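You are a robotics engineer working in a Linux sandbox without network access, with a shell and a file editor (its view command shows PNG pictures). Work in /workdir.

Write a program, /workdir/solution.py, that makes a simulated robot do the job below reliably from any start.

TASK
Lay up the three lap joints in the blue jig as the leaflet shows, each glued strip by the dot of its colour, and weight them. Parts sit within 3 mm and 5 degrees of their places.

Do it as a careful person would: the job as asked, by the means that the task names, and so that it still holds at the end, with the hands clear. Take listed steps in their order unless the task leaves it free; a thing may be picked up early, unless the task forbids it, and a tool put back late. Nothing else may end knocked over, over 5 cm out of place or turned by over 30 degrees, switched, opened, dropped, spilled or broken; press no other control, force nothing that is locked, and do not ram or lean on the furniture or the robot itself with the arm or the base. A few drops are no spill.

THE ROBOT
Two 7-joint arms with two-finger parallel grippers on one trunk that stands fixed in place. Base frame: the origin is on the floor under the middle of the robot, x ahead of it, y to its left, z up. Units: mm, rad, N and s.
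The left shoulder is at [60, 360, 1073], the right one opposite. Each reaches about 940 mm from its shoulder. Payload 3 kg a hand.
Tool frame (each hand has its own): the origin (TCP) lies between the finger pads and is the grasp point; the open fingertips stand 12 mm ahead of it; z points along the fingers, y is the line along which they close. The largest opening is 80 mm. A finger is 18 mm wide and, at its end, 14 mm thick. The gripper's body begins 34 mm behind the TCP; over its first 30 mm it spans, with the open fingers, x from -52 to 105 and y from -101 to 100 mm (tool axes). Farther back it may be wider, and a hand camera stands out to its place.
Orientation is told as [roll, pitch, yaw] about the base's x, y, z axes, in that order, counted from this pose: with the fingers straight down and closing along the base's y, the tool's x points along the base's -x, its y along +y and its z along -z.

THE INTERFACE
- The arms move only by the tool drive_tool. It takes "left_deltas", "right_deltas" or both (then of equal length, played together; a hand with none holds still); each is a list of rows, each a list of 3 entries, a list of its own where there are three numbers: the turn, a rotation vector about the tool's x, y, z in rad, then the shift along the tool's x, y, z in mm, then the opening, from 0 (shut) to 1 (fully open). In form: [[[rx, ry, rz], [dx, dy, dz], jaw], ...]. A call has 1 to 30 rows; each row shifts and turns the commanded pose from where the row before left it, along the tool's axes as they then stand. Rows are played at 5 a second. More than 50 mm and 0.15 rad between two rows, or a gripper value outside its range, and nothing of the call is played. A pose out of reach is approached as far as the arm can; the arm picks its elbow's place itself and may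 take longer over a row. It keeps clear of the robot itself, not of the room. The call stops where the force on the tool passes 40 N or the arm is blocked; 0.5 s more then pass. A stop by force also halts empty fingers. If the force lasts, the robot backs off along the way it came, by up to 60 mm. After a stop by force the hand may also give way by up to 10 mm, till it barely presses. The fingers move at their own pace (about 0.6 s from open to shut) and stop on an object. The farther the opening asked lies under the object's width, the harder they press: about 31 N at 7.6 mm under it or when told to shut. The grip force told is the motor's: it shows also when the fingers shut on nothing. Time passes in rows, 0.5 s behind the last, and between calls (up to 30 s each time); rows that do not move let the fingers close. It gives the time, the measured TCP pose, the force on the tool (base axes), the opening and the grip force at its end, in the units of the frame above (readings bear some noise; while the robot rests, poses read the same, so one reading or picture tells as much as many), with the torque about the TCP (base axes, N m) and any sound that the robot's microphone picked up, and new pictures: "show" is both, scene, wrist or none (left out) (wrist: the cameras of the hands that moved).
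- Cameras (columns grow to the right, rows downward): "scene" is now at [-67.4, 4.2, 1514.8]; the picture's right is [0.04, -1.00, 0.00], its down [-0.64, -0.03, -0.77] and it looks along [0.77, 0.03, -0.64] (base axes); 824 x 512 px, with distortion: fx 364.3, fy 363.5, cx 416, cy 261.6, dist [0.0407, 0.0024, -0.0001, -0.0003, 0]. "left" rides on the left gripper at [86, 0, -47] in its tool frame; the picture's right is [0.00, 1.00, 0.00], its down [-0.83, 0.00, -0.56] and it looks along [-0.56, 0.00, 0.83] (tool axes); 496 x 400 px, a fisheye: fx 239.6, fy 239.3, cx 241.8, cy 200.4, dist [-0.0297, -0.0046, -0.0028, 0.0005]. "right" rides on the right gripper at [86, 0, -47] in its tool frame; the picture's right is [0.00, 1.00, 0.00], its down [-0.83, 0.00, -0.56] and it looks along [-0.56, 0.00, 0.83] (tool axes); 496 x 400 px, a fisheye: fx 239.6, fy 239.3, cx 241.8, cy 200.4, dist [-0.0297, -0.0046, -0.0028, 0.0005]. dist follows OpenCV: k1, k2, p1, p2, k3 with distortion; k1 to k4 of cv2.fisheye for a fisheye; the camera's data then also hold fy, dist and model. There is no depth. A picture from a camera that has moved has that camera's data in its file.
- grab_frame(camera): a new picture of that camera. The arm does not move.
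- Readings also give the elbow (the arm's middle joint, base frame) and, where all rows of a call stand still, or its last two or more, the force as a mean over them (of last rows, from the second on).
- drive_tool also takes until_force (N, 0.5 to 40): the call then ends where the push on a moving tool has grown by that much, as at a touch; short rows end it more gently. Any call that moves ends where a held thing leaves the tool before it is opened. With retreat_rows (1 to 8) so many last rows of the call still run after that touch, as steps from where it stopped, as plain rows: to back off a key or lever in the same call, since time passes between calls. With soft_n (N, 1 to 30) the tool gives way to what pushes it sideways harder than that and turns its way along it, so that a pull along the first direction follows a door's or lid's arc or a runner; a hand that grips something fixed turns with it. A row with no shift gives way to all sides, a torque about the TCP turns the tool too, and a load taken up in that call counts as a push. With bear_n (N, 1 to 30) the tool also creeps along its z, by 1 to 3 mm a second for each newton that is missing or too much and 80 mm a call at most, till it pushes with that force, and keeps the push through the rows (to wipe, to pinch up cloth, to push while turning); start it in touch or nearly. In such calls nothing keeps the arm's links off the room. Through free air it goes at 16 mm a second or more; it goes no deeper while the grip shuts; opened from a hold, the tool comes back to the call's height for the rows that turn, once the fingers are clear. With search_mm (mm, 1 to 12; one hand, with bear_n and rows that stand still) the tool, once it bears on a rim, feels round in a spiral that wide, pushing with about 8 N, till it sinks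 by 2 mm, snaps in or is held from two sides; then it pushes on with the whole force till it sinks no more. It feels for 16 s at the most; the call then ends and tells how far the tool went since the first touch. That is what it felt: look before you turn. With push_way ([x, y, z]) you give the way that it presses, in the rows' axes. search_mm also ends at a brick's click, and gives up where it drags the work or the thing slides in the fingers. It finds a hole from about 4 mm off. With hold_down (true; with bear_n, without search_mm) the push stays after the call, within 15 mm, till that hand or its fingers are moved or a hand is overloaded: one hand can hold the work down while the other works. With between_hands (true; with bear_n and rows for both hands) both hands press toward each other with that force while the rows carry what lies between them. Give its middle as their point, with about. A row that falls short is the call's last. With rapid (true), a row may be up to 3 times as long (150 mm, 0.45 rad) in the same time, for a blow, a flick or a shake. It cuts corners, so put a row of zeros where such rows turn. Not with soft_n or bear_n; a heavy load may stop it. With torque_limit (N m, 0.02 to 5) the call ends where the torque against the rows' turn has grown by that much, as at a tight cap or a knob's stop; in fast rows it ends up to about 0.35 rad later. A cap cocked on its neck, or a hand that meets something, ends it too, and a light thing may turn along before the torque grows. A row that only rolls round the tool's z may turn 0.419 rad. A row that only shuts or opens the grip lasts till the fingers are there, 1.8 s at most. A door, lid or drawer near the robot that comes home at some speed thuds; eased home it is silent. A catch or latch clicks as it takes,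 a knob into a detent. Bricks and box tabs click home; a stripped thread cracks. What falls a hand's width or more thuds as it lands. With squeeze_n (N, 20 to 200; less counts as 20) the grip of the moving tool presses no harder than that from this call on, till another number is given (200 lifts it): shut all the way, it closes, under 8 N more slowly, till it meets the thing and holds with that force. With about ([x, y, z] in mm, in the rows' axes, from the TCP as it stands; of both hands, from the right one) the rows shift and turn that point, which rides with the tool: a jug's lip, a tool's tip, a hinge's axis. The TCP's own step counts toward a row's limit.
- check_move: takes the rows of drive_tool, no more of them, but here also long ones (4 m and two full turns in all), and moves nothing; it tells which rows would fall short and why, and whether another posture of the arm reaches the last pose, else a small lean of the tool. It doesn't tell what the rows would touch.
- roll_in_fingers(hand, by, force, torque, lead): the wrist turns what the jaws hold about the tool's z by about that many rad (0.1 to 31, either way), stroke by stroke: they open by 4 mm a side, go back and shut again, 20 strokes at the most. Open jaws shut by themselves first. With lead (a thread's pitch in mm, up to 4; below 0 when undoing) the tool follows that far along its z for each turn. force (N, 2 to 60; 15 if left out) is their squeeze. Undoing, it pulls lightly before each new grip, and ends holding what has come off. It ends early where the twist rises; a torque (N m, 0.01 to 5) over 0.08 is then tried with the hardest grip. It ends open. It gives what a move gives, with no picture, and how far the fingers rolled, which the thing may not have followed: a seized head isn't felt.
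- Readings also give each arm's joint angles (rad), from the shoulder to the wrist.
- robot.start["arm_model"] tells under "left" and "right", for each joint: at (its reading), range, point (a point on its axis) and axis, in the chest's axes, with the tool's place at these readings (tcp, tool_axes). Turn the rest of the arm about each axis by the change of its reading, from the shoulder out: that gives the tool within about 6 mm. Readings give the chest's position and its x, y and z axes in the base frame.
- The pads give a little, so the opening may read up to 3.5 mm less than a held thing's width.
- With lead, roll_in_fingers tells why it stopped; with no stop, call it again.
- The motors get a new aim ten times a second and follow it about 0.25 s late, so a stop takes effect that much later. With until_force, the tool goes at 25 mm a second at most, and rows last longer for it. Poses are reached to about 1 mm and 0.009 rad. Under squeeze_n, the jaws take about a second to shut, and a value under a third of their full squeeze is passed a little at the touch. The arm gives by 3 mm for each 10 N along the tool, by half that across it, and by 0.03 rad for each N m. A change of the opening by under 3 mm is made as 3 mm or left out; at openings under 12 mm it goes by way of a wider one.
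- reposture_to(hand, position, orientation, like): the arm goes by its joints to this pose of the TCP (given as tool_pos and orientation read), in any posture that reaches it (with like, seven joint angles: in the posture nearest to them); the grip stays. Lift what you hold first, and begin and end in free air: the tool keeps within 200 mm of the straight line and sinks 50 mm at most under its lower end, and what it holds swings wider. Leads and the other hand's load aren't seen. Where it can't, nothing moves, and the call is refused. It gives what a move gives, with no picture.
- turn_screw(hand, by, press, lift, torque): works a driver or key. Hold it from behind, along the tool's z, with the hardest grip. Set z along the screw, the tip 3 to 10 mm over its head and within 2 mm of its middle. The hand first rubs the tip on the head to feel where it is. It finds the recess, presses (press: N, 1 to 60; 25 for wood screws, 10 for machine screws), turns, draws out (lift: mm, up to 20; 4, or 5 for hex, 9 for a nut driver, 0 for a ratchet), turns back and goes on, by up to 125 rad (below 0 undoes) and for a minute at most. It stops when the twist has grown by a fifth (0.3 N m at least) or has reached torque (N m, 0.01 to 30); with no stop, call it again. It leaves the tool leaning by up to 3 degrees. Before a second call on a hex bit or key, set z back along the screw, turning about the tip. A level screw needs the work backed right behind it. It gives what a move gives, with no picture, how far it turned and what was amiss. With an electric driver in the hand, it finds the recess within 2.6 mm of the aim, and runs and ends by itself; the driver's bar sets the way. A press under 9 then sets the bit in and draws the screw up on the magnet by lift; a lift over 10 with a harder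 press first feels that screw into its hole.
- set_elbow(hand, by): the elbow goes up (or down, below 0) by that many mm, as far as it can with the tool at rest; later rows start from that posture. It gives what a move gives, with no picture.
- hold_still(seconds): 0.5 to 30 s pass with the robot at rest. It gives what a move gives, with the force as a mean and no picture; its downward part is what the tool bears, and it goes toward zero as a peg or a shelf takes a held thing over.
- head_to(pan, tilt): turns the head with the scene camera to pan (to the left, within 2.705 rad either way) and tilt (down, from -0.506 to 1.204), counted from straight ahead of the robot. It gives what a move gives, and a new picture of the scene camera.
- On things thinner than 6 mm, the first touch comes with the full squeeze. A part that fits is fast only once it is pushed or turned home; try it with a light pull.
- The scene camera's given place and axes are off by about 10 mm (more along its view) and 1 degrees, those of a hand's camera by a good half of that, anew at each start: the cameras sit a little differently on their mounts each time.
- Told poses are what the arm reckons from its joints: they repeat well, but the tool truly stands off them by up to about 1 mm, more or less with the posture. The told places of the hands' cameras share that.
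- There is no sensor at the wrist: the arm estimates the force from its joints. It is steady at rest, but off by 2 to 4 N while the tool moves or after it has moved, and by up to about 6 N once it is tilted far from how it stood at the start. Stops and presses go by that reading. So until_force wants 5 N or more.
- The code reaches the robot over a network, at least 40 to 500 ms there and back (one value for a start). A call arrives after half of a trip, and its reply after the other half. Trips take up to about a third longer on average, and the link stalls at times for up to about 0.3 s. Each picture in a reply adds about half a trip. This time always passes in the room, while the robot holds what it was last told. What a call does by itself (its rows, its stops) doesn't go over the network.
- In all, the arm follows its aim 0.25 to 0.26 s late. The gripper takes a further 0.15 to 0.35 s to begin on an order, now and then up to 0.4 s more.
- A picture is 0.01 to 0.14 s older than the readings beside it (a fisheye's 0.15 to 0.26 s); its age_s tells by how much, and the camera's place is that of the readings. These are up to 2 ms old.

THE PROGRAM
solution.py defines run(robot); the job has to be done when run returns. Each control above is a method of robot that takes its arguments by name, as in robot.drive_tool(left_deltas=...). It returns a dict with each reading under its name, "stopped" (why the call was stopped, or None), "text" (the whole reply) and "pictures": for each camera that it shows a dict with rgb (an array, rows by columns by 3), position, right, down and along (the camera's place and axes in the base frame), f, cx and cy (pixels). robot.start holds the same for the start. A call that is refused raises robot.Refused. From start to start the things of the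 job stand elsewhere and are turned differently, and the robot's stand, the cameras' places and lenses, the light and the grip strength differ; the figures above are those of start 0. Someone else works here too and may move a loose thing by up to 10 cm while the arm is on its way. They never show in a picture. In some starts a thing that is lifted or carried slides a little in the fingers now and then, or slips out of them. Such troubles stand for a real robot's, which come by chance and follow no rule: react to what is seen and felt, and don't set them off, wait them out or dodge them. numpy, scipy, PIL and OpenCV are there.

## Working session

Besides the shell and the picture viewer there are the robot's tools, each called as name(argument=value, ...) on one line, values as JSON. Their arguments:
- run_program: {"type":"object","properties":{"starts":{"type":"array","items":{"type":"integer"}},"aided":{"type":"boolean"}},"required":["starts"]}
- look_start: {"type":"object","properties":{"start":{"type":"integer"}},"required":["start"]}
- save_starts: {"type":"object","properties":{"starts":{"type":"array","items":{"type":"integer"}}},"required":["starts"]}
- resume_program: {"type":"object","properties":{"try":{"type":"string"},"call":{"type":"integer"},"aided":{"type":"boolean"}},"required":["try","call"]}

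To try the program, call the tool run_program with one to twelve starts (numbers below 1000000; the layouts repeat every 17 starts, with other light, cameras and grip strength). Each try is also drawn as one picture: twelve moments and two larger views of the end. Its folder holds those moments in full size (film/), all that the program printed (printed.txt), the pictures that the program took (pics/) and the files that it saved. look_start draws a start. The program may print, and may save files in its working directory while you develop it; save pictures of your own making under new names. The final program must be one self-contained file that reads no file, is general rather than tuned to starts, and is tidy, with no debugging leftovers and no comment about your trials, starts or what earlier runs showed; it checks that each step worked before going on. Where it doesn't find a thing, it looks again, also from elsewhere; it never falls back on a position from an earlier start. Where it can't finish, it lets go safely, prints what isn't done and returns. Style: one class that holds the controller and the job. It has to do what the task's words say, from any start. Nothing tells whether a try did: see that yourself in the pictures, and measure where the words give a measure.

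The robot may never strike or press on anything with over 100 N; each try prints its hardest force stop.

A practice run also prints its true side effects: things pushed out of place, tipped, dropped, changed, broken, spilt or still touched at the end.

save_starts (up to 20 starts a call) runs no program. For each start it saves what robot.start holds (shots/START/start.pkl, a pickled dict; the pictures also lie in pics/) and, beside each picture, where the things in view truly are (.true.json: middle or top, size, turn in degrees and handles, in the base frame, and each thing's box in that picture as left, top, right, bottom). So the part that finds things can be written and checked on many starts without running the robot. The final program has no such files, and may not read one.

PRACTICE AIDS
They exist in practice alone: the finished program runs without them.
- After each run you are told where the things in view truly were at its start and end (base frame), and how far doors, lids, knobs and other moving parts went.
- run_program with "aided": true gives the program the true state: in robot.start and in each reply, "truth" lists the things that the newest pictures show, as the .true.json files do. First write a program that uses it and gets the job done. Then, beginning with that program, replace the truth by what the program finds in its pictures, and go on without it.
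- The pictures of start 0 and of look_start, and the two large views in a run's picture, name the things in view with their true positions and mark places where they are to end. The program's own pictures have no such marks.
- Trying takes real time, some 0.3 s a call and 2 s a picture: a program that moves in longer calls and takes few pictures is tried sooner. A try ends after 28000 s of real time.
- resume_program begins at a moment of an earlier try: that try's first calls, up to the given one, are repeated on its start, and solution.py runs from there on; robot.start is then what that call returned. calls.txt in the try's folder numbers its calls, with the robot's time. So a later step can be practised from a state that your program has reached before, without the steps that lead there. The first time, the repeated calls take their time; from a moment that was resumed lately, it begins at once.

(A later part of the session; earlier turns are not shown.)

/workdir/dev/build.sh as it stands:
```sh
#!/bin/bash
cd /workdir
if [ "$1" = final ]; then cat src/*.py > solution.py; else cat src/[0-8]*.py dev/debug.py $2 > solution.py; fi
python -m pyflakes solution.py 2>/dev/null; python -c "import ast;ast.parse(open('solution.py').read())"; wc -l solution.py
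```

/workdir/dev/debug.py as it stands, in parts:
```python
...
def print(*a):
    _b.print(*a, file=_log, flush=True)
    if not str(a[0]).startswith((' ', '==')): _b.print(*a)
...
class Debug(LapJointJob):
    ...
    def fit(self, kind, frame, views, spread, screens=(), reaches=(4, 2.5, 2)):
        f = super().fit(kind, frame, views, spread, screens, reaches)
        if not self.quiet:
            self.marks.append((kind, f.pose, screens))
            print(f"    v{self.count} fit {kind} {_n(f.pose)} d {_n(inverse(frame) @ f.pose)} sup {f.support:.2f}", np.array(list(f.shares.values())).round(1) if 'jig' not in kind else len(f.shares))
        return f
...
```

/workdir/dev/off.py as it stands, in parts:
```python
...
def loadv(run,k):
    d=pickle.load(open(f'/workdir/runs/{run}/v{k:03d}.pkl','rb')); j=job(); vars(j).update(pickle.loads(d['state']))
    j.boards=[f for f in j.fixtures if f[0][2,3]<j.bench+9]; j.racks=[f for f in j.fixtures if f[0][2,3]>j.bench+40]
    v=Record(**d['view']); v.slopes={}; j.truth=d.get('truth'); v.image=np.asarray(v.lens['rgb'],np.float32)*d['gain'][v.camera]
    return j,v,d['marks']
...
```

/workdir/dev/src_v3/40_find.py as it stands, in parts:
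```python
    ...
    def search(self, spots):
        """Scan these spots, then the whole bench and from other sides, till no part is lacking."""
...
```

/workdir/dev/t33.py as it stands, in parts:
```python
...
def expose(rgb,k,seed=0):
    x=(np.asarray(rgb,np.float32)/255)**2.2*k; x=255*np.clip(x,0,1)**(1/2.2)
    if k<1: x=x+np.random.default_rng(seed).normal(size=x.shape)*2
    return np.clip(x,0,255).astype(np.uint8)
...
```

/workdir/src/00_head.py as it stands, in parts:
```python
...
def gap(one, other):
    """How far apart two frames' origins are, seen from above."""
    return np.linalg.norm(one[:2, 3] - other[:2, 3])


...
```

```bash
cd /workdir; sed -i -E "s/gap\(view.eye, frame\) < [0-9]+/gap(view.eye, frame) < 350/" src/40_find.py; cd dev; cat > t42.py <<'E'
from t33 import *
import re,collections
def w(name):
    out=[]; L=open(f'/workdir/runs/{name}/log.txt').read().split('\n'); state=None; idx=collections.Counter()
    for i,l in enumerate(L):
        if l.startswith('  TAKE '): state='refind'
        if l.startswith('  taken'): state='load'
        m=re.search(r'v(\d+) fit (close jig|bare weight|\w+) .* sup ([\d.]+)',l)
        if not m: continue
        k=int(m[1]); n=idx[k]; idx[k]+=1
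        j,v,marks=loadv(name,k); kind,fr,scr=marks[n]
        if kind!=m[2] or float(m[3])<0.6: continue
        what='jig' if kind=='close jig' else ('inspect ' if L[i+1].startswith('      lies') else state+' ')+kind
        spread={'jig':(1.5,1.5,.7,.004,.004,.008),'ins':(2,2,1.5,.02,.02,.03),'ref':(3,3,.8,.004,.004,.05),'loa':(1,.6,.6,.015,.025,.015)}[what[:3]]
        base=v.image.copy(); f0=j.fit(kind,fr,[v],spread,scr)
        for e in (0.35,3):
            v.image=expose(base,e).astype(np.float32); f=j.fit(kind,fr,[v],spread,scr)
            out.append((what,e,f.support,f0.support,gap(f.pose,f0.pose),name,k))
    return out
R=sum(Pool(2).map(w,['019_start100','019_start101','019_start103','019_start106','019_start107','019_start108','022_start3','022_start110']),[])
for what in sorted({r[0] for r in R}):
    for e in (0.35,3):
        S=[r for r in R if r[0]==what and r[1]==e]; print(f'{what:18}',e,len(S),'sup',np.percentile([r[2] for r in S],[0,10,50]),'was',np.percentile([r[3] for r in S],[0,10,50]),'shift',np.percentile([r[4] for r in S],[50,90,100]))
E
time python t42.py
```

```text
inspect bar        0.35 8 sup [0.68 0.7  0.74] was [0.75 0.76 0.79] shift [0.01 0.05 0.11]
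inspect bar        3 8 sup [0.79 0.8  0.82] was [0.75 0.76 0.79] shift [0.01 0.02 0.02]
inspect disc       0.35 24 sup [0.82 0.86 0.91] was [0.89 0.89 0.93] shift [0.04 0.11 0.13]
inspect disc       3 24 sup [0.78 0.83 0.89] was [0.89 0.89 0.93] shift [0.74 0.94 1.  ]
inspect strip      0.35 48 sup [0.71 0.75 0.94] was [0.73 0.77 0.96] shift [0.01 0.07 0.21]
inspect strip      3 48 sup [0.72 0.76 0.85] was [0.73 0.77 0.96] shift [0.57 1.28 2.  ]
inspect weight     0.35 24 sup [0.69 0.74 0.81] was [0.75 0.81 0.87] shift [0.05 0.15 0.34]
inspect weight     3 24 sup [0.83 0.85 0.92] was [0.75 0.81 0.87] shift [0.29 0.45 0.83]
jig                0.35 381 sup [0.66 0.76 0.85] was [0.7  0.81 0.88] shift [0.02 0.04 0.12]
jig                3 381 sup [0.69 0.81 0.88] was [0.7  0.81 0.88] shift [0.05 0.12 0.26]
load bar           0.35 168 sup [0.53 0.61 0.77] was [0.59 0.69 0.81] shift [0.03 0.1  0.8 ]
load bar           3 168 sup [0.61 0.74 0.83] was [0.59 0.69 0.81] shift [0.04 0.1  0.21]
load bare weight   0.35 235 sup [0.49 0.62 0.78] was [0.57 0.66 0.84] shift [0.05 0.13 0.68]
load bare weight   3 235 sup [0.6  0.69 0.88] was [0.57 0.66 0.84] shift [0.06 0.17 0.27]
load disc          0.35 171 sup [0.76 0.85 0.96] was [0.82 0.89 0.96] shift [0.02 0.06 0.11]
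load disc          3 171 sup [0.86 0.91 0.96] was [0.82 0.89 0.96] shift [0.03 0.09 0.14]
load strip         0.35 341 sup [0.56 0.77 0.96] was [0.62 0.79 0.96] shift [0.02 0.08 0.4 ]
load strip         3 341 sup [0.62 0.75 0.92] was [0.62 0.79 0.96] shift [0.13 0.5  0.84]
refind bar         0.35 16 sup [0.66 0.73 0.87] was [0.71 0.8  0.91] shift [0.02 0.05 0.24]
refind bar         3 16 sup [0.73 0.82 0.92] was [0.71 0.8  0.91] shift [0.   0.02 0.04]
refind disc        0.35 48 sup [0.93 1.   1.  ] was [0.93 1.   1.  ] shift [0.03 0.06 0.12]
refind disc        3 48 sup [0.91 0.96 1.  ] was [0.93 1.   1.  ] shift [0.16 0.42 0.55]
refind strip       0.35 96 sup [0.88 0.97 1.  ] was [0.9  0.99 1.  ] shift [0.01 0.05 0.29]
refind strip       3 96 sup [0.73 0.91 0.99] was [0.9  0.99 1.  ] shift [0.36 0.89 1.37]
refind weight      0.35 50 sup [0.75 0.84 0.87] was [0.79 0.84 0.88] shift [0.03 0.09 0.18]
refind weight      3 50 sup [0.74 0.85 0.9 ] was [0.79 0.84 0.88] shift [0.13 0.52 0.92]
real	0m57.521s
user	1m46.201s
sys	0m4.255s
```

```bash
cd /workdir; dev/build.sh; cat dev/brief.py
```

```text
1608 solution.py
import sys,re,glob,os
verbose='-v' in sys.argv
runs=[r for a in sys.argv[1:] if a!='-v' for r in sorted(glob.glob(f'/workdir/runs/{a}*'),key=lambda r:int(r.split('start')[1]))]
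for run in runs:
    L=open(f'{run}/log.txt').read().split('\n')
    lines=['']; odd=[False]
    def add(t,o=False): lines[-1]+=t; odd[-1]|=o
    for i,l in enumerate(L):
        if l.startswith('== LAY'): lines.append(l[7:].replace('of the ','').replace('on the ','').replace(' joint','')+':'); odd.append(False)
        elif l.startswith('  TAKE') and 'FAILED' not in l:
            m=re.search(r'TAKE (\w)\w+ cost (\S+) grip \[(\S+) \S+ \S+ \| (\S+) (\S+) (\S+)\]',l); add(f' {m[1]} c{m[2]} o{float(m[3]):.0f} r{float(m[4]):.0f} p{float(m[5]):.0f} y{float(m[6]):.0f} |')
        elif 'FAILED' in l: add(' TAKEFAIL',True)
        elif 'misfit' in l: add(' '+l.split()[1][:-1])
        elif 'NOT THERE' in l:
            touch='force on the tool changed' in l
            add(' stop' if touch else ' STOP('+l.split('NOT THERE')[1][:120]+')',not touch)
        elif 'fit ' in l and 'sup' in l and float(re.search(r'sup (\S+)',l)[1])<0.68:
            add(' <%s %s %s>'%(l.split()[0],l.split()[2],re.search(r'sup (\S+)',l)[1]),float(re.search(r'sup (\S+)',l)[1])<0.62)
        elif l.startswith('  detect'): add(' SCAN',len(lines)>1)
        elif l.startswith('  calibrated'): add(' cal'+re.search(r'res (\S+)',l)[1])
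        elif l.strip().startswith('!!'): add(' '+l.strip(),True)
        elif l.strip().startswith('sunk'): add(' '+l.strip().replace('True ','').replace('False','NOT'),'False' in l)
        elif l.strip().startswith('lies'): add(' '+l.strip(),float(l.split()[1])>2.2)
        elif l and not l.startswith(' '): lines.append(l); odd.append(not l.startswith('The three'))
        if 'ound' in l and 'heard' in l: add(' SOUND',True)
    print('##',os.path.basename(run),lines[0])
    for t,o in zip(lines[1:],odd[1:]):
        if o or verbose: print('  ',t)
```

run_program(starts=[115,124,125,126,127,128,129,130,131,132,133,134], aided=true)

```text
start 115: the program ran to its end; ended at 552 s after 293 calls; force stops 0; side effects: none; picture: runs/028_start115/film.png
truly, at the start (base frame, mm): bonding jig middle [760.0, 0.0, 864.0], turned -90.0 degrees; glued aluminium strip middle [829.0, 232.0, 847.0], turned -88.0 degrees; spacer disc middle [800.0, -236.0, 847.0], turned -95.0 degrees; plain aluminium strip middle [825.0, 352.0, 847.0], turned -88.0 degrees; plunger weight middle [866.0, -242.0, 873.0], turned -95.0 degrees; glued copper strip middle [709.0, 349.0, 847.0], turned -88.0 degrees; spacer disc middle [795.0, -290.0, 847.0], turned -95.0 degrees; plain copper strip middle [771.0, 230.0, 847.0], turned -88.0 degrees; plunger weight middle [860.0, -296.0, 873.0], turned -95.0 degrees; glued laminate strip middle [767.0, 350.0, 847.0], turned -88.0 degrees; spacer disc middle [790.0, -345.0, 847.0], turned -95.0 degrees; plain laminate strip middle [713.0, 229.0, 847.0], turned -88.0 degrees; plunger weight middle [855.0, -351.0, 873.0], turned -95.0 degrees; guide bar middle [735.0, -285.0, 851.0], turned -95.0 degrees; parts board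 middle [763.0, 290.0, 838.0], turned -88.0 degrees; leaflet middle [1002.0, 111.0, 963.0], turned -82.0 degrees
truly, at the end (base frame, mm): bonding jig middle [760.0, 0.0, 864.0], turned -90.0 degrees; glued aluminium strip middle [710.0, 44.0, 855.0], turned -90.0 degrees; plain aluminium strip middle [710.0, -43.0, 858.0], turned -90.0 degrees; plunger weight middle [710.0, 0.0, 892.0], turned -65.0 degrees; glued copper strip middle [760.0, 44.0, 855.0], turned -90.0 degrees; plain copper strip middle [760.0, -43.0, 858.0], turned -89.0 degrees; plunger weight middle [760.0, 0.0, 892.0], turned -95.0 degrees; glued laminate strip middle [810.0, 43.0, 855.0], turned -90.0 degrees; spacer disc middle [810.0, -82.0, 855.0], turned -52.0 degrees; plain laminate strip middle [810.0, -44.0, 858.0], turned -90.0 degrees; plunger weight middle [810.0, 0.0, 892.0], turned -113.0 degrees; guide bar middle [760.0, 0.0, 885.0], turned -180.0 degrees; small dumbbell middle [725.0, -599.0, 875.0], turned -90.0 degrees; small dumbbell middle [725.0, -653.0, 875.0], turned -90.0 degrees
truly, parts that move: second island drawer slides from 0 (shut) to 360 (open) mm: 0 at the start, 0 to 0 on the way, 0 at the end
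The three lap joints are laid up and weighted.

start 124: the program ran to its end; ended at 550 s after 289 calls; force stops 0; side effects: none; picture: runs/028_start124/film.png
truly, at the start (base frame, mm): bonding jig middle [760.0, 50.0, 864.0], turned -90.0 degrees; glued aluminium strip middle [803.0, 268.0, 847.0], turned -87.0 degrees; spacer disc middle [763.0, -143.0, 847.0], turned -91.0 degrees; plain aluminium strip middle [796.0, 388.0, 847.0], turned -87.0 degrees; plunger weight middle [829.0, -145.0, 873.0], turned -91.0 degrees; glued copper strip middle [680.0, 381.0, 847.0], turned -87.0 degrees; spacer disc middle [762.0, -198.0, 847.0], turned -91.0 degrees; plain copper strip middle [745.0, 265.0, 847.0], turned -87.0 degrees; plunger weight middle [828.0, -200.0, 873.0], turned -91.0 degrees; glued laminate strip middle [738.0, 385.0, 847.0], turned -87.0 degrees; spacer disc middle [761.0, -253.0, 847.0], turned -91.0 degrees; plain laminate strip middle [687.0, 261.0, 847.0], turned -87.0 degrees; plunger weight middle [826.0, -255.0, 873.0], turned -91.0 degrees; guide bar middle [702.0, -197.0, 851.0], turned -91.0 degrees; parts board middle [758.0, -198.0, 853.0], turned -91.0 degrees; parts board middle [736.0, 324.0, 838.0], turned -87.0 degrees
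truly, at the end (base frame, mm): bonding jig middle [760.0, 50.0, 864.0], turned -90.0 degrees; glued aluminium strip middle [710.0, 94.0, 855.0], turned -90.0 degrees; plain aluminium strip middle [710.0, 6.0, 858.0], turned -90.0 degrees; plunger weight middle [810.0, 50.0, 892.0], turned -139.0 degrees; glued copper strip middle [760.0, 94.0, 855.0], turned -90.0 degrees; plain copper strip middle [760.0, 6.0, 858.0], turned -90.0 degrees; plunger weight middle [760.0, 50.0, 892.0], turned -98.0 degrees; glued laminate strip middle [810.0, 94.0, 855.0], turned -90.0 degrees; spacer disc middle [810.0, -32.0, 855.0], turned -49.0 degrees; plain laminate strip middle [810.0, 6.0, 858.0], turned -90.0 degrees; plunger weight middle [709.0, 50.0, 892.0], turned -103.0 degrees; guide bar middle [759.0, 50.0, 885.0], turned -180.0 degrees; small dumbbell middle [725.0, -549.0, 875.0], turned -90.0 degrees; small dumbbell middle [725.0, -603.0, 875.0], turned -90.0 degrees; small dumbbell middle [725.0, -657.0, 875.0], turned -90.0 degrees
truly, parts that move: second island drawer slides from 0 (shut) to 360 (open) mm: 0 at the start, 0 to 0 on the way, 0 at the end
The three lap joints are laid up and weighted.

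start 125: the program ran to its end; ended at 548 s after 283 calls; force stops 0; side effects: none; picture: runs/028_start125/film.png
truly, at the start (base frame, mm): bonding jig middle [710.0, -50.0, 864.0], turned -90.0 degrees; glued aluminium strip middle [743.0, 158.0, 847.0], turned -106.0 degrees; spacer disc middle [684.0, -306.0, 847.0], turned -89.0 degrees; plain aluminium strip middle [775.0, 273.0, 847.0], turned -106.0 degrees; plunger weight middle [750.0, -306.0, 873.0], turned -89.0 degrees; glued copper strip middle [664.0, 305.0, 847.0], turned -106.0 degrees; spacer disc middle [684.0, -361.0, 847.0], turned -89.0 degrees; plain copper strip middle [687.0, 174.0, 847.0], turned -106.0 degrees; plunger weight middle [750.0, -361.0, 873.0], turned -89.0 degrees; glued laminate strip middle [720.0, 289.0, 847.0], turned -106.0 degrees; spacer disc middle [685.0, -416.0, 847.0], turned -89.0 degrees; plain laminate strip middle [631.0, 189.0, 847.0], turned -106.0 degrees; plunger weight middle [751.0, -416.0, 873.0], turned -89.0 degrees; guide bar middle [624.0, -362.0, 851.0], turned -89.0 degrees; parts board middle [697.0, 233.0, 838.0], turned -106.0 degrees; parts board middle [680.0, -361.0, 853.0], turned -89.0 degrees
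truly, at the end (base frame, mm): bonding jig middle [710.0, -50.0, 864.0], turned -90.0 degrees; glued aluminium strip middle [660.0, -6.0, 855.0], turned -90.0 degrees; plain aluminium strip middle [660.0, -94.0, 858.0], turned -90.0 degrees; plunger weight middle [660.0, -50.0, 892.0], turned -97.0 degrees; glued copper strip middle [710.0, -6.0, 855.0], turned -90.0 degrees; plain copper strip middle [710.0, -94.0, 858.0], turned -90.0 degrees; plunger weight middle [710.0, -50.0, 892.0], turned -96.0 degrees; glued laminate strip middle [761.0, -7.0, 855.0], turned -90.0 degrees; plain laminate strip middle [760.0, -94.0, 858.0], turned -90.0 degrees; plunger weight middle [760.0, -50.0, 892.0], turned -65.0 degrees; guide bar middle [709.0, -50.0, 885.0], turned 180.0 degrees; small dumbbell middle [675.0, -649.0, 875.0], turned -90.0 degrees; parts board middle [680.0, -361.0, 853.0], turned -89.0 degrees; small dumbbell middle [675.0, -703.0, 875.0], turned -90.0 degrees; ageing tube middle [754.0, -649.0, 888.0], turned -90.0 degrees; small dumbbell middle [675.0, -757.0, 875.0], turned -90.0 degrees
truly, parts that move: second island drawer slides from 0 (shut) to 360 (open) mm: 0 at the start, 0 to 0 on the way, 0 at the end
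The three lap joints are laid up and weighted.

start 126: the program ran to its end; ended at 539 s after 285 calls; force stops 0; side effects: none; picture: runs/028_start126/film.png
truly, at the start (base frame, mm): bonding jig middle [710.0, 0.0, 864.0], turned -90.0 degrees; glued aluminium strip middle [767.0, 233.0, 847.0], turned -98.0 degrees; spacer disc middle [691.0, -235.0, 847.0], turned -95.0 degrees; plain aluminium strip middle [783.0, 351.0, 847.0], turned -98.0 degrees; plunger weight middle [757.0, -241.0, 873.0], turned -95.0 degrees; glued copper strip middle [668.0, 367.0, 847.0], turned -98.0 degrees; spacer disc middle [686.0, -290.0, 847.0], turned -95.0 degrees; plain copper strip middle [709.0, 241.0, 847.0], turned -98.0 degrees; plunger weight middle [752.0, -295.0, 873.0], turned -95.0 degrees; glued laminate strip middle [725.0, 359.0, 847.0], turned -98.0 degrees; spacer disc middle [682.0, -345.0, 847.0], turned -95.0 degrees; plain laminate strip middle [652.0, 248.0, 847.0], turned -98.0 degrees; plunger weight middle [747.0, -350.0, 873.0], turned -95.0 degrees; guide bar middle [626.0, -285.0, 851.0], turned -95.0 degrees; parts board middle [711.0, 301.0, 838.0], turned -98.0 degrees; parts board middle [682.0, -290.0, 853.0], turned -95.0 degrees
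truly, at the end (base frame, mm): bonding jig middle [710.0, 0.0, 864.0], turned -90.0 degrees; glued aluminium strip middle [660.0, 44.0, 855.0], turned -90.0 degrees; plain aluminium strip middle [660.0, -43.0, 858.0], turned -90.0 degrees; plunger weight middle [659.0, -1.0, 892.0], turned -105.0 degrees; glued copper strip middle [710.0, 44.0, 855.0], turned -90.0 degrees; plain copper strip middle [710.0, -43.0, 858.0], turned -90.0 degrees; plunger weight middle [760.0, -1.0, 892.0], turned -70.0 degrees; glued laminate strip middle [760.0, 44.0, 855.0], turned -90.0 degrees; plain laminate strip middle [760.0, -44.0, 858.0], turned -89.0 degrees; plunger weight middle [709.0, -1.0, 892.0], turned -94.0 degrees; guide bar middle [710.0, 0.0, 885.0], turned 180.0 degrees; small dumbbell middle [675.0, -599.0, 875.0], turned -90.0 degrees; small dumbbell middle [675.0, -653.0, 875.0], turned -90.0 degrees; small dumbbell middle [675.0, -707.0, 875.0], turned -90.0 degrees; ageing tube middle [754.0, -599.0, 888.0], turned -90.0 degrees; parts board middle [682.0, -290.0, 853.0], turned -95.0 degrees
truly, parts that move: second island drawer slides from 0 (shut) to 360 (open) mm: 0 at the start, 0 to 0 on the way, 0 at the end
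The three lap joints are laid up and weighted.

start 127: the program ran to its end; ended at 513 s after 290 calls; force stops 0; side effects: none; picture: runs/028_start127/film.png
truly, at the start (base frame, mm): bonding jig middle [710.0, -50.0, 864.0], turned -90.0 degrees; glued aluminium strip middle [752.0, 201.0, 847.0], turned -90.0 degrees; spacer disc middle [690.0, -296.0, 847.0], turned -83.0 degrees; plain aluminium strip middle [752.0, 321.0, 847.0], turned -90.0 degrees; plunger weight middle [755.0, -288.0, 873.0], turned -83.0 degrees; glued copper strip middle [636.0, 321.0, 847.0], turned -90.0 degrees; spacer disc middle [697.0, -351.0, 847.0], turned -83.0 degrees; plain copper strip middle [694.0, 201.0, 847.0], turned -90.0 degrees; plunger weight middle [762.0, -343.0, 873.0], turned -83.0 degrees; glued laminate strip middle [694.0, 321.0, 847.0], turned -90.0 degrees; spacer disc middle [703.0, -406.0, 847.0], turned -83.0 degrees; plain laminate strip middle [636.0, 201.0, 847.0], turned -90.0 degrees; plunger weight middle [769.0, -397.0, 873.0], turned -83.0 degrees; guide bar middle [637.0, -358.0, 851.0], turned -83.0 degrees; parts board middle [688.0, 261.0, 838.0], turned -90.0 degrees; small dumbbell middle [675.0, -649.0, 875.0], turned -90.0 degrees
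truly, at the end (base frame, mm): bonding jig middle [710.0, -50.0, 864.0], turned -90.0 degrees; glued aluminium strip middle [660.0, -6.0, 855.0], turned -90.0 degrees; plain aluminium strip middle [660.0, -93.0, 858.0], turned -90.0 degrees; plunger weight middle [709.0, -51.0, 892.0], turned -89.0 degrees; glued copper strip middle [710.0, -6.0, 855.0], turned -90.0 degrees; plain copper strip middle [710.0, -93.0, 858.0], turned -90.0 degrees; plunger weight middle [659.0, -51.0, 892.0], turned -88.0 degrees; glued laminate strip middle [761.0, -6.0, 855.0], turned -90.0 degrees; plain laminate strip middle [760.0, -94.0, 858.0], turned -90.0 degrees; plunger weight middle [760.0, -51.0, 892.0], turned -65.0 degrees; guide bar middle [710.0, -51.0, 885.0], turned 0.0 degrees; small dumbbell middle [675.0, -649.0, 875.0], turned -90.0 degrees; small dumbbell middle [675.0, -703.0, 875.0], turned -90.0 degrees; parts board middle [693.0, -351.0, 853.0], turned -83.0 degrees; ageing tube middle [754.0, -649.0, 888.0], turned -90.0 degrees; small dumbbell middle [675.0, -757.0, 875.0], turned -90.0 degrees
truly, parts that move: second island drawer slides from 0 (shut) to 360 (open) mm: 0 at the start, 0 to 0 on the way, 0 at the end
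The three lap joints are laid up and weighted.

start 128: the program ran to its end; ended at 566 s after 303 calls; force stops 0; side effects: none; picture: runs/028_start128/film.png
truly, at the start (base frame, mm): bonding jig middle [710.0, -100.0, 864.0], turned -90.0 degrees; glued aluminium strip middle [779.0, 161.0, 847.0], turned -83.0 degrees; spacer disc middle [740.0, -342.0, 847.0], turned -93.0 degrees; plain aluminium strip middle [763.0, 280.0, 847.0], turned -83.0 degrees; plunger weight middle [806.0, -346.0, 873.0], turned -93.0 degrees; glued copper strip middle [648.0, 265.0, 847.0], turned -83.0 degrees; spacer disc middle [737.0, -397.0, 847.0], turned -93.0 degrees; plain copper strip middle [721.0, 153.0, 847.0], turned -83.0 degrees; plunger weight middle [803.0, -401.0, 873.0], turned -93.0 degrees; glued laminate strip middle [705.0, 272.0, 847.0], turned -83.0 degrees; spacer disc middle [734.0, -452.0, 847.0], turned -93.0 degrees; plain laminate strip middle [663.0, 146.0, 847.0], turned -83.0 degrees; plunger weight middle [800.0, -456.0, 873.0], turned -93.0 degrees; guide bar middle [677.0, -394.0, 851.0], turned -93.0 degrees; parts board middle [707.0, 212.0, 838.0], turned -83.0 degrees; parts board middle [733.0, -397.0, 853.0], turned -93.0 degrees
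truly, at the end (base frame, mm): bonding jig middle [710.0, -100.0, 864.0], turned -90.0 degrees; glued aluminium strip middle [661.0, -56.0, 855.0], turned -90.0 degrees; plain aluminium strip middle [660.0, -144.0, 858.0], turned -90.0 degrees; plunger weight middle [709.0, -101.0, 892.0], turned -99.0 degrees; glued copper strip middle [710.0, -56.0, 855.0], turned -90.0 degrees; plain copper strip middle [710.0, -143.0, 858.0], turned -90.0 degrees; plunger weight middle [659.0, -101.0, 892.0], turned -93.0 degrees; glued laminate strip middle [760.0, -56.0, 855.0], turned -90.0 degrees; spacer disc middle [760.0, -182.0, 855.0], turned -45.0 degrees; plain laminate strip middle [761.0, -144.0, 858.0], turned -90.0 degrees; plunger weight middle [759.0, -101.0, 892.0], turned -62.0 degrees; guide bar middle [710.0, -101.0, 885.0], turned -180.0 degrees; small dumbbell middle [675.0, -699.0, 875.0], turned -90.0 degrees; parts board middle [733.0, -397.0, 853.0], turned -93.0 degrees; small dumbbell middle [675.0, -753.0, 875.0], turned -90.0 degrees
truly, parts that move: second island drawer slides from 0 (shut) to 360 (open) mm: 0 at the start, 0 to 0 on the way, 0 at the end
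The three lap joints are laid up and weighted.

start 129: the program ran to its end; ended at 695 s after 317 calls; force stops 1, the hardest at 40 N; side effects: none; picture: runs/028_start129/film.png
truly, at the start (base frame, mm): bonding jig middle [760.0, 50.0, 864.0], turned -90.0 degrees; glued aluminium strip middle [820.0, 298.0, 847.0], turned -94.0 degrees; spacer disc middle [746.0, -182.0, 847.0], turned -69.0 degrees; plain aluminium strip middle [828.0, 417.0, 847.0], turned -94.0 degrees; plunger weight middle [808.0, -158.0, 873.0], turned -69.0 degrees; glued copper strip middle [713.0, 426.0, 847.0], turned -94.0 degrees; spacer disc middle [766.0, -233.0, 847.0], turned -69.0 degrees; plain copper strip middle [762.0, 302.0, 847.0], turned -94.0 degrees; plunger weight middle [827.0, -210.0, 873.0], turned -69.0 degrees; glued laminate strip middle [771.0, 422.0, 847.0], turned -94.0 degrees; spacer disc middle [785.0, -285.0, 847.0], turned -69.0 degrees; plain laminate strip middle [704.0, 306.0, 847.0], turned -94.0 degrees; plunger weight middle [847.0, -261.0, 873.0], turned -69.0 degrees; guide bar middle [710.0, -255.0, 851.0], turned -69.0 degrees; parts board middle [760.0, 362.0, 838.0], turned -94.0 degrees; parts board middle [762.0, -235.0, 853.0], turned -69.0 degrees
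truly, at the end (base frame, mm): bonding jig middle [760.0, 50.0, 864.0], turned -90.0 degrees; glued aluminium strip middle [710.0, 94.0, 855.0], turned -90.0 degrees; plain aluminium strip middle [711.0, 7.0, 858.0], turned -90.0 degrees; plunger weight middle [810.0, 51.0, 892.0], turned -108.0 degrees; glued copper strip middle [761.0, 94.0, 855.0], turned -90.0 degrees; plain copper strip middle [760.0, 7.0, 858.0], turned -90.0 degrees; plunger weight middle [760.0, 50.0, 892.0], turned -86.0 degrees; glued laminate strip middle [810.0, 94.0, 855.0], turned -90.0 degrees; plain laminate strip middle [810.0, 6.0, 858.0], turned -90.0 degrees; plunger weight middle [710.0, 50.0, 892.0], turned -68.0 degrees; guide bar middle [760.0, 51.0, 885.0], turned 0.0 degrees; small dumbbell middle [725.0, -549.0, 875.0], turned -90.0 degrees; small dumbbell middle [725.0, -603.0, 875.0], turned -90.0 degrees; small dumbbell middle [725.0, -657.0, 875.0], turned -90.0 degrees
truly, parts that move: second island drawer slides from 0 (shut) to 360 (open) mm: 0 at the start, 0 to 0 on the way, 0 at the end
The three lap joints are laid up and weighted.

start 130: the program ran to its end; ended at 618 s after 305 calls; force stops 0; side effects: none; picture: runs/028_start130/film.png
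truly, at the start (base frame, mm): bonding jig middle [710.0, 50.0, 864.0], turned -90.0 degrees; glued aluminium strip middle [745.0, 301.0, 847.0], turned -98.0 degrees; spacer disc middle [693.0, -168.0, 847.0], turned -85.0 degrees; plain aluminium strip middle [762.0, 420.0, 847.0], turned -98.0 degrees; plunger weight middle [759.0, -163.0, 873.0], turned -85.0 degrees; glued copper strip middle [647.0, 436.0, 847.0], turned -98.0 degrees; spacer disc middle [697.0, -223.0, 847.0], turned -85.0 degrees; plain copper strip middle [687.0, 309.0, 847.0], turned -98.0 degrees; plunger weight middle [763.0, -218.0, 873.0], turned -85.0 degrees; glued laminate strip middle [704.0, 428.0, 847.0], turned -98.0 degrees; spacer disc middle [702.0, -278.0, 847.0], turned -85.0 degrees; plain laminate strip middle [630.0, 317.0, 847.0], turned -98.0 degrees; plunger weight middle [768.0, -272.0, 873.0], turned -85.0 degrees; guide bar middle [638.0, -228.0, 851.0], turned -85.0 degrees; parts board middle [693.0, -223.0, 853.0], turned -85.0 degrees; parts board middle [690.0, 370.0, 838.0], turned -98.0 degrees
truly, at the end (base frame, mm): bonding jig middle [710.0, 50.0, 864.0], turned -90.0 degrees; glued aluminium strip middle [660.0, 94.0, 855.0], turned -90.0 degrees; plain aluminium strip middle [660.0, 7.0, 858.0], turned -90.0 degrees; plunger weight middle [760.0, 50.0, 892.0], turned -97.0 degrees; glued copper strip middle [710.0, 94.0, 855.0], turned -90.0 degrees; plain copper strip middle [710.0, 6.0, 858.0], turned -90.0 degrees; plunger weight middle [659.0, 50.0, 892.0], turned -103.0 degrees; glued laminate strip middle [760.0, 94.0, 855.0], turned -90.0 degrees; plain laminate strip middle [759.0, 7.0, 858.0], turned -90.0 degrees; plunger weight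 middle [709.0, 50.0, 892.0], turned -97.0 degrees; guide bar middle [709.0, 50.0, 885.0], turned -180.0 degrees; small dumbbell middle [675.0, -549.0, 875.0], turned -90.0 degrees; small dumbbell middle [675.0, -603.0, 875.0], turned -90.0 degrees; small dumbbell middle [675.0, -657.0, 875.0], turned -90.0 degrees; parts board middle [690.0, 370.0, 838.0], turned -98.0 degrees; ageing tube middle [754.0, -549.0, 888.0], turned -90.0 degrees
truly, parts that move: second island drawer slides from 0 (shut) to 360 (open) mm: 0 at the start, 0 to 0 on the way, 0 at the end
The three lap joints are laid up and weighted.

start 131: the program ran to its end; ended at 585 s after 291 calls; force stops 0; side effects: none; picture: runs/028_start131/film.png
truly, at the start (base frame, mm): bonding jig middle [760.0, 0.0, 864.0], turned -90.0 degrees; glued aluminium strip middle [841.0, 219.0, 847.0], turned -88.0 degrees; spacer disc middle [750.0, -253.0, 847.0], turned -92.0 degrees; plain aluminium strip middle [837.0, 338.0, 847.0], turned -88.0 degrees; plunger weight middle [816.0, -255.0, 873.0], turned -92.0 degrees; glued copper strip middle [721.0, 335.0, 847.0], turned -88.0 degrees; spacer disc middle [748.0, -308.0, 847.0], turned -92.0 degrees; plain copper strip middle [783.0, 217.0, 847.0], turned -88.0 degrees; plunger weight middle [814.0, -310.0, 873.0], turned -92.0 degrees; glued laminate strip middle [779.0, 337.0, 847.0], turned -88.0 degrees; spacer disc middle [747.0, -363.0, 847.0], turned -92.0 degrees; plain laminate strip middle [725.0, 215.0, 847.0], turned -88.0 degrees; plunger weight middle [813.0, -365.0, 873.0], turned -92.0 degrees; guide bar middle [688.0, -306.0, 851.0], turned -92.0 degrees; parts board middle [775.0, 277.0, 838.0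], turned -88.0 degrees; parts board middle [744.0, -308.0, 853.0], turned -92.0 degrees
truly, at the end (base frame, mm): bonding jig middle [760.0, 0.0, 864.0], turned -90.0 degrees; glued aluminium strip middle [710.0, 44.0, 855.0], turned -90.0 degrees; plain aluminium strip middle [710.0, -43.0, 858.0], turned -90.0 degrees; plunger weight middle [759.0, 0.0, 892.0], turned -98.0 degrees; glued copper strip middle [760.0, 44.0, 855.0], turned -90.0 degrees; plain copper strip middle [760.0, -43.0, 858.0], turned -90.0 degrees; plunger weight middle [709.0, -1.0, 892.0], turned -92.0 degrees; glued laminate strip middle [810.0, 44.0, 855.0], turned -90.0 degrees; plain laminate strip middle [810.0, -44.0, 858.0], turned -90.0 degrees; plunger weight middle [810.0, 0.0, 892.0], turned -109.0 degrees; guide bar middle [760.0, 0.0, 885.0], turned -180.0 degrees; small dumbbell middle [725.0, -599.0, 875.0], turned -90.0 degrees; small dumbbell middle [725.0, -653.0, 875.0], turned -90.0 degrees
truly, parts that move: second island drawer slides from 0 (shut) to 360 (open) mm: 0 at the start, 0 to 0 on the way, 0 at the end
The three lap joints are laid up and weighted.

start 132: the program ran to its end; ended at 556 s after 287 calls; force stops 0; side effects: none; picture: runs/028_start132/film.png
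truly, at the start (base frame, mm): bonding jig middle [760.0, 0.0, 864.0], turned -90.0 degrees; glued aluminium strip middle [829.0, 232.0, 847.0], turned -88.0 degrees; spacer disc middle [800.0, -236.0, 847.0], turned -95.0 degrees; plain aluminium strip middle [825.0, 352.0, 847.0], turned -88.0 degrees; plunger weight middle [866.0, -242.0, 873.0], turned -95.0 degrees; glued copper strip middle [709.0, 349.0, 847.0], turned -88.0 degrees; spacer disc middle [795.0, -290.0, 847.0], turned -95.0 degrees; plain copper strip middle [771.0, 230.0, 847.0], turned -88.0 degrees; plunger weight middle [860.0, -296.0, 873.0], turned -95.0 degrees; glued laminate strip middle [767.0, 350.0, 847.0], turned -88.0 degrees; spacer disc middle [790.0, -345.0, 847.0], turned -95.0 degrees; plain laminate strip middle [713.0, 229.0, 847.0], turned -88.0 degrees; plunger weight middle [855.0, -351.0, 873.0], turned -95.0 degrees; guide bar middle [735.0, -285.0, 851.0], turned -95.0 degrees; parts board middle [791.0, -290.0, 853.0], turned -95.0 degrees
truly, at the end (base frame, mm): bonding jig middle [760.0, 0.0, 864.0], turned -90.0 degrees; glued aluminium strip middle [710.0, 44.0, 855.0], turned -90.0 degrees; plain aluminium strip middle [710.0, -43.0, 858.0], turned -90.0 degrees; plunger weight middle [711.0, 1.0, 892.0], turned -59.0 degrees; glued copper strip middle [760.0, 44.0, 855.0], turned -90.0 degrees; plain copper strip middle [759.0, -44.0, 858.0], turned -90.0 degrees; plunger weight middle [760.0, 0.0, 892.0], turned -96.0 degrees; glued laminate strip middle [811.0, 44.0, 855.0], turned -90.0 degrees; plain laminate strip middle [810.0, -44.0, 858.0], turned -90.0 degrees; plunger weight middle [811.0, 0.0, 892.0], turned -113.0 degrees; guide bar middle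 [761.0, 0.0, 885.0], turned 180.0 degrees; small dumbbell middle [725.0, -599.0, 875.0], turned -90.0 degrees; small dumbbell middle [725.0, -653.0, 875.0], turned -90.0 degrees
truly, parts that move: second island drawer slides from 0 (shut) to 360 (open) mm: 0 at the start, 0 to 0 on the way, 0 at the end
The three lap joints are laid up and weighted.

start 133: the program ran to its end; ended at 535 s after 297 calls; force stops 0; side effects: none; picture: runs/028_start133/film.png
truly, at the start (base frame, mm): bonding jig middle [710.0, -50.0, 864.0], turned -90.0 degrees; glued aluminium strip middle [741.0, 151.0, 847.0], turned -92.0 degrees; spacer disc middle [721.0, -267.0, 847.0], turned -87.0 degrees; plain aluminium strip middle [746.0, 271.0, 847.0], turned -92.0 degrees; plunger weight middle [787.0, -263.0, 873.0], turned -87.0 degrees; glued copper strip middle [630.0, 276.0, 847.0], turned -92.0 degrees; spacer disc middle [724.0, -322.0, 847.0], turned -87.0 degrees; plain copper strip middle [683.0, 154.0, 847.0], turned -92.0 degrees; plunger weight middle [790.0, -318.0, 873.0], turned -87.0 degrees; glued laminate strip middle [688.0, 273.0, 847.0], turned -92.0 degrees; spacer disc middle [728.0, -377.0, 847.0], turned -87.0 degrees; plain laminate strip middle [625.0, 156.0, 847.0], turned -92.0 degrees; plunger weight middle [793.0, -373.0, 873.0], turned -87.0 degrees; guide bar middle [664.0, -325.0, 851.0], turned -87.0 degrees; parts board middle [720.0, -322.0, 853.0], turned -87.0 degrees; parts board middle [680.0, 214.0, 838.0], turned -92.0 degrees
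truly, at the end (base frame, mm): bonding jig middle [710.0, -50.0, 864.0], turned -90.0 degrees; glued aluminium strip middle [660.0, -6.0, 855.0], turned -90.0 degrees; plain aluminium strip middle [660.0, -94.0, 858.0], turned -89.0 degrees; plunger weight middle [659.0, -51.0, 892.0], turned -100.0 degrees; glued copper strip middle [710.0, -6.0, 855.0], turned -90.0 degrees; plain copper strip middle [710.0, -94.0, 858.0], turned -91.0 degrees; plunger weight middle [709.0, -51.0, 892.0], turned -94.0 degrees; glued laminate strip middle [760.0, -6.0, 855.0], turned -90.0 degrees; plain laminate strip middle [760.0, -94.0, 858.0], turned -91.0 degrees; plunger weight middle [759.0, -51.0, 892.0], turned -63.0 degrees; guide bar middle [710.0, -51.0, 885.0], turned -180.0 degrees; small dumbbell middle [675.0, -649.0, 875.0], turned -90.0 degrees; small dumbbell middle [675.0, -703.0, 875.0], turned -90.0 degrees; ageing tube middle [754.0, -649.0, 888.0], turned -90.0 degrees
truly, parts that move: second island drawer slides from 0 (shut) to 360 (open) mm: 0 at the start, 0 to 0 on the way, 0 at the end
The three lap joints are laid up and weighted.

start 134: the program ran to its end; ended at 526 s after 287 calls; force stops 0; side effects: none; picture: runs/028_start134/film.png
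truly, at the start (base frame, mm): bonding jig middle [710.0, -100.0, 864.0], turned -90.0 degrees; glued aluminium strip middle [746.0, 105.0, 847.0], turned -94.0 degrees; spacer disc middle [708.0, -344.0, 847.0], turned -72.0 degrees; plain aluminium strip middle [753.0, 225.0, 847.0], turned -94.0 degrees; plunger weight middle [771.0, -324.0, 873.0], turned -72.0 degrees; glued copper strip middle [638.0, 232.0, 847.0], turned -94.0 degrees; spacer disc middle [724.0, -397.0, 847.0], turned -72.0 degrees; plain copper strip middle [688.0, 109.0, 847.0], turned -94.0 degrees; plunger weight middle [787.0, -377.0, 873.0], turned -72.0 degrees; glued laminate strip middle [695.0, 228.0, 847.0], turned -94.0 degrees; spacer disc middle [741.0, -449.0, 847.0], turned -72.0 degrees; plain laminate strip middle [630.0, 112.0, 847.0], turned -94.0 degrees; plunger weight middle [804.0, -429.0, 873.0], turned -72.0 degrees; guide bar middle [667.0, -415.0, 851.0], turned -72.0 degrees; parts board middle [686.0, 169.0, 838.0], turned -94.0 degrees; parts board middle [720.0, -398.0, 853.0], turned -72.0 degrees
truly, at the end (base frame, mm): bonding jig middle [710.0, -100.0, 864.0], turned -90.0 degrees; glued aluminium strip middle [660.0, -56.0, 855.0], turned -90.0 degrees; plain aluminium strip middle [660.0, -143.0, 858.0], turned -90.0 degrees; plunger weight middle [659.0, -101.0, 892.0], turned -79.0 degrees; glued copper strip middle [710.0, -56.0, 855.0], turned -90.0 degrees; plain copper strip middle [710.0, -144.0, 858.0], turned -90.0 degrees; plunger weight middle [709.0, -101.0, 892.0], turned -90.0 degrees; glued laminate strip middle [760.0, -56.0, 855.0], turned -90.0 degrees; plain laminate strip middle [760.0, -144.0, 858.0], turned -90.0 degrees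; plunger weight middle [760.0, -101.0, 892.0], turned -66.0 degrees; guide bar middle [710.0, -100.0, 885.0], turned 0.0 degrees; small dumbbell middle [675.0, -699.0, 875.0], turned -90.0 degrees; parts board middle [720.0, -398.0, 853.0], turned -72.0 degrees; small dumbbell middle [675.0, -753.0, 875.0], turned -90.0 degrees
truly, parts that move: second island drawer slides from 0 (shut) to 360 (open) mm: 0 at the start, 0 to 0 on the way, 0 at the end
The three lap joints are laid up and weighted.
```

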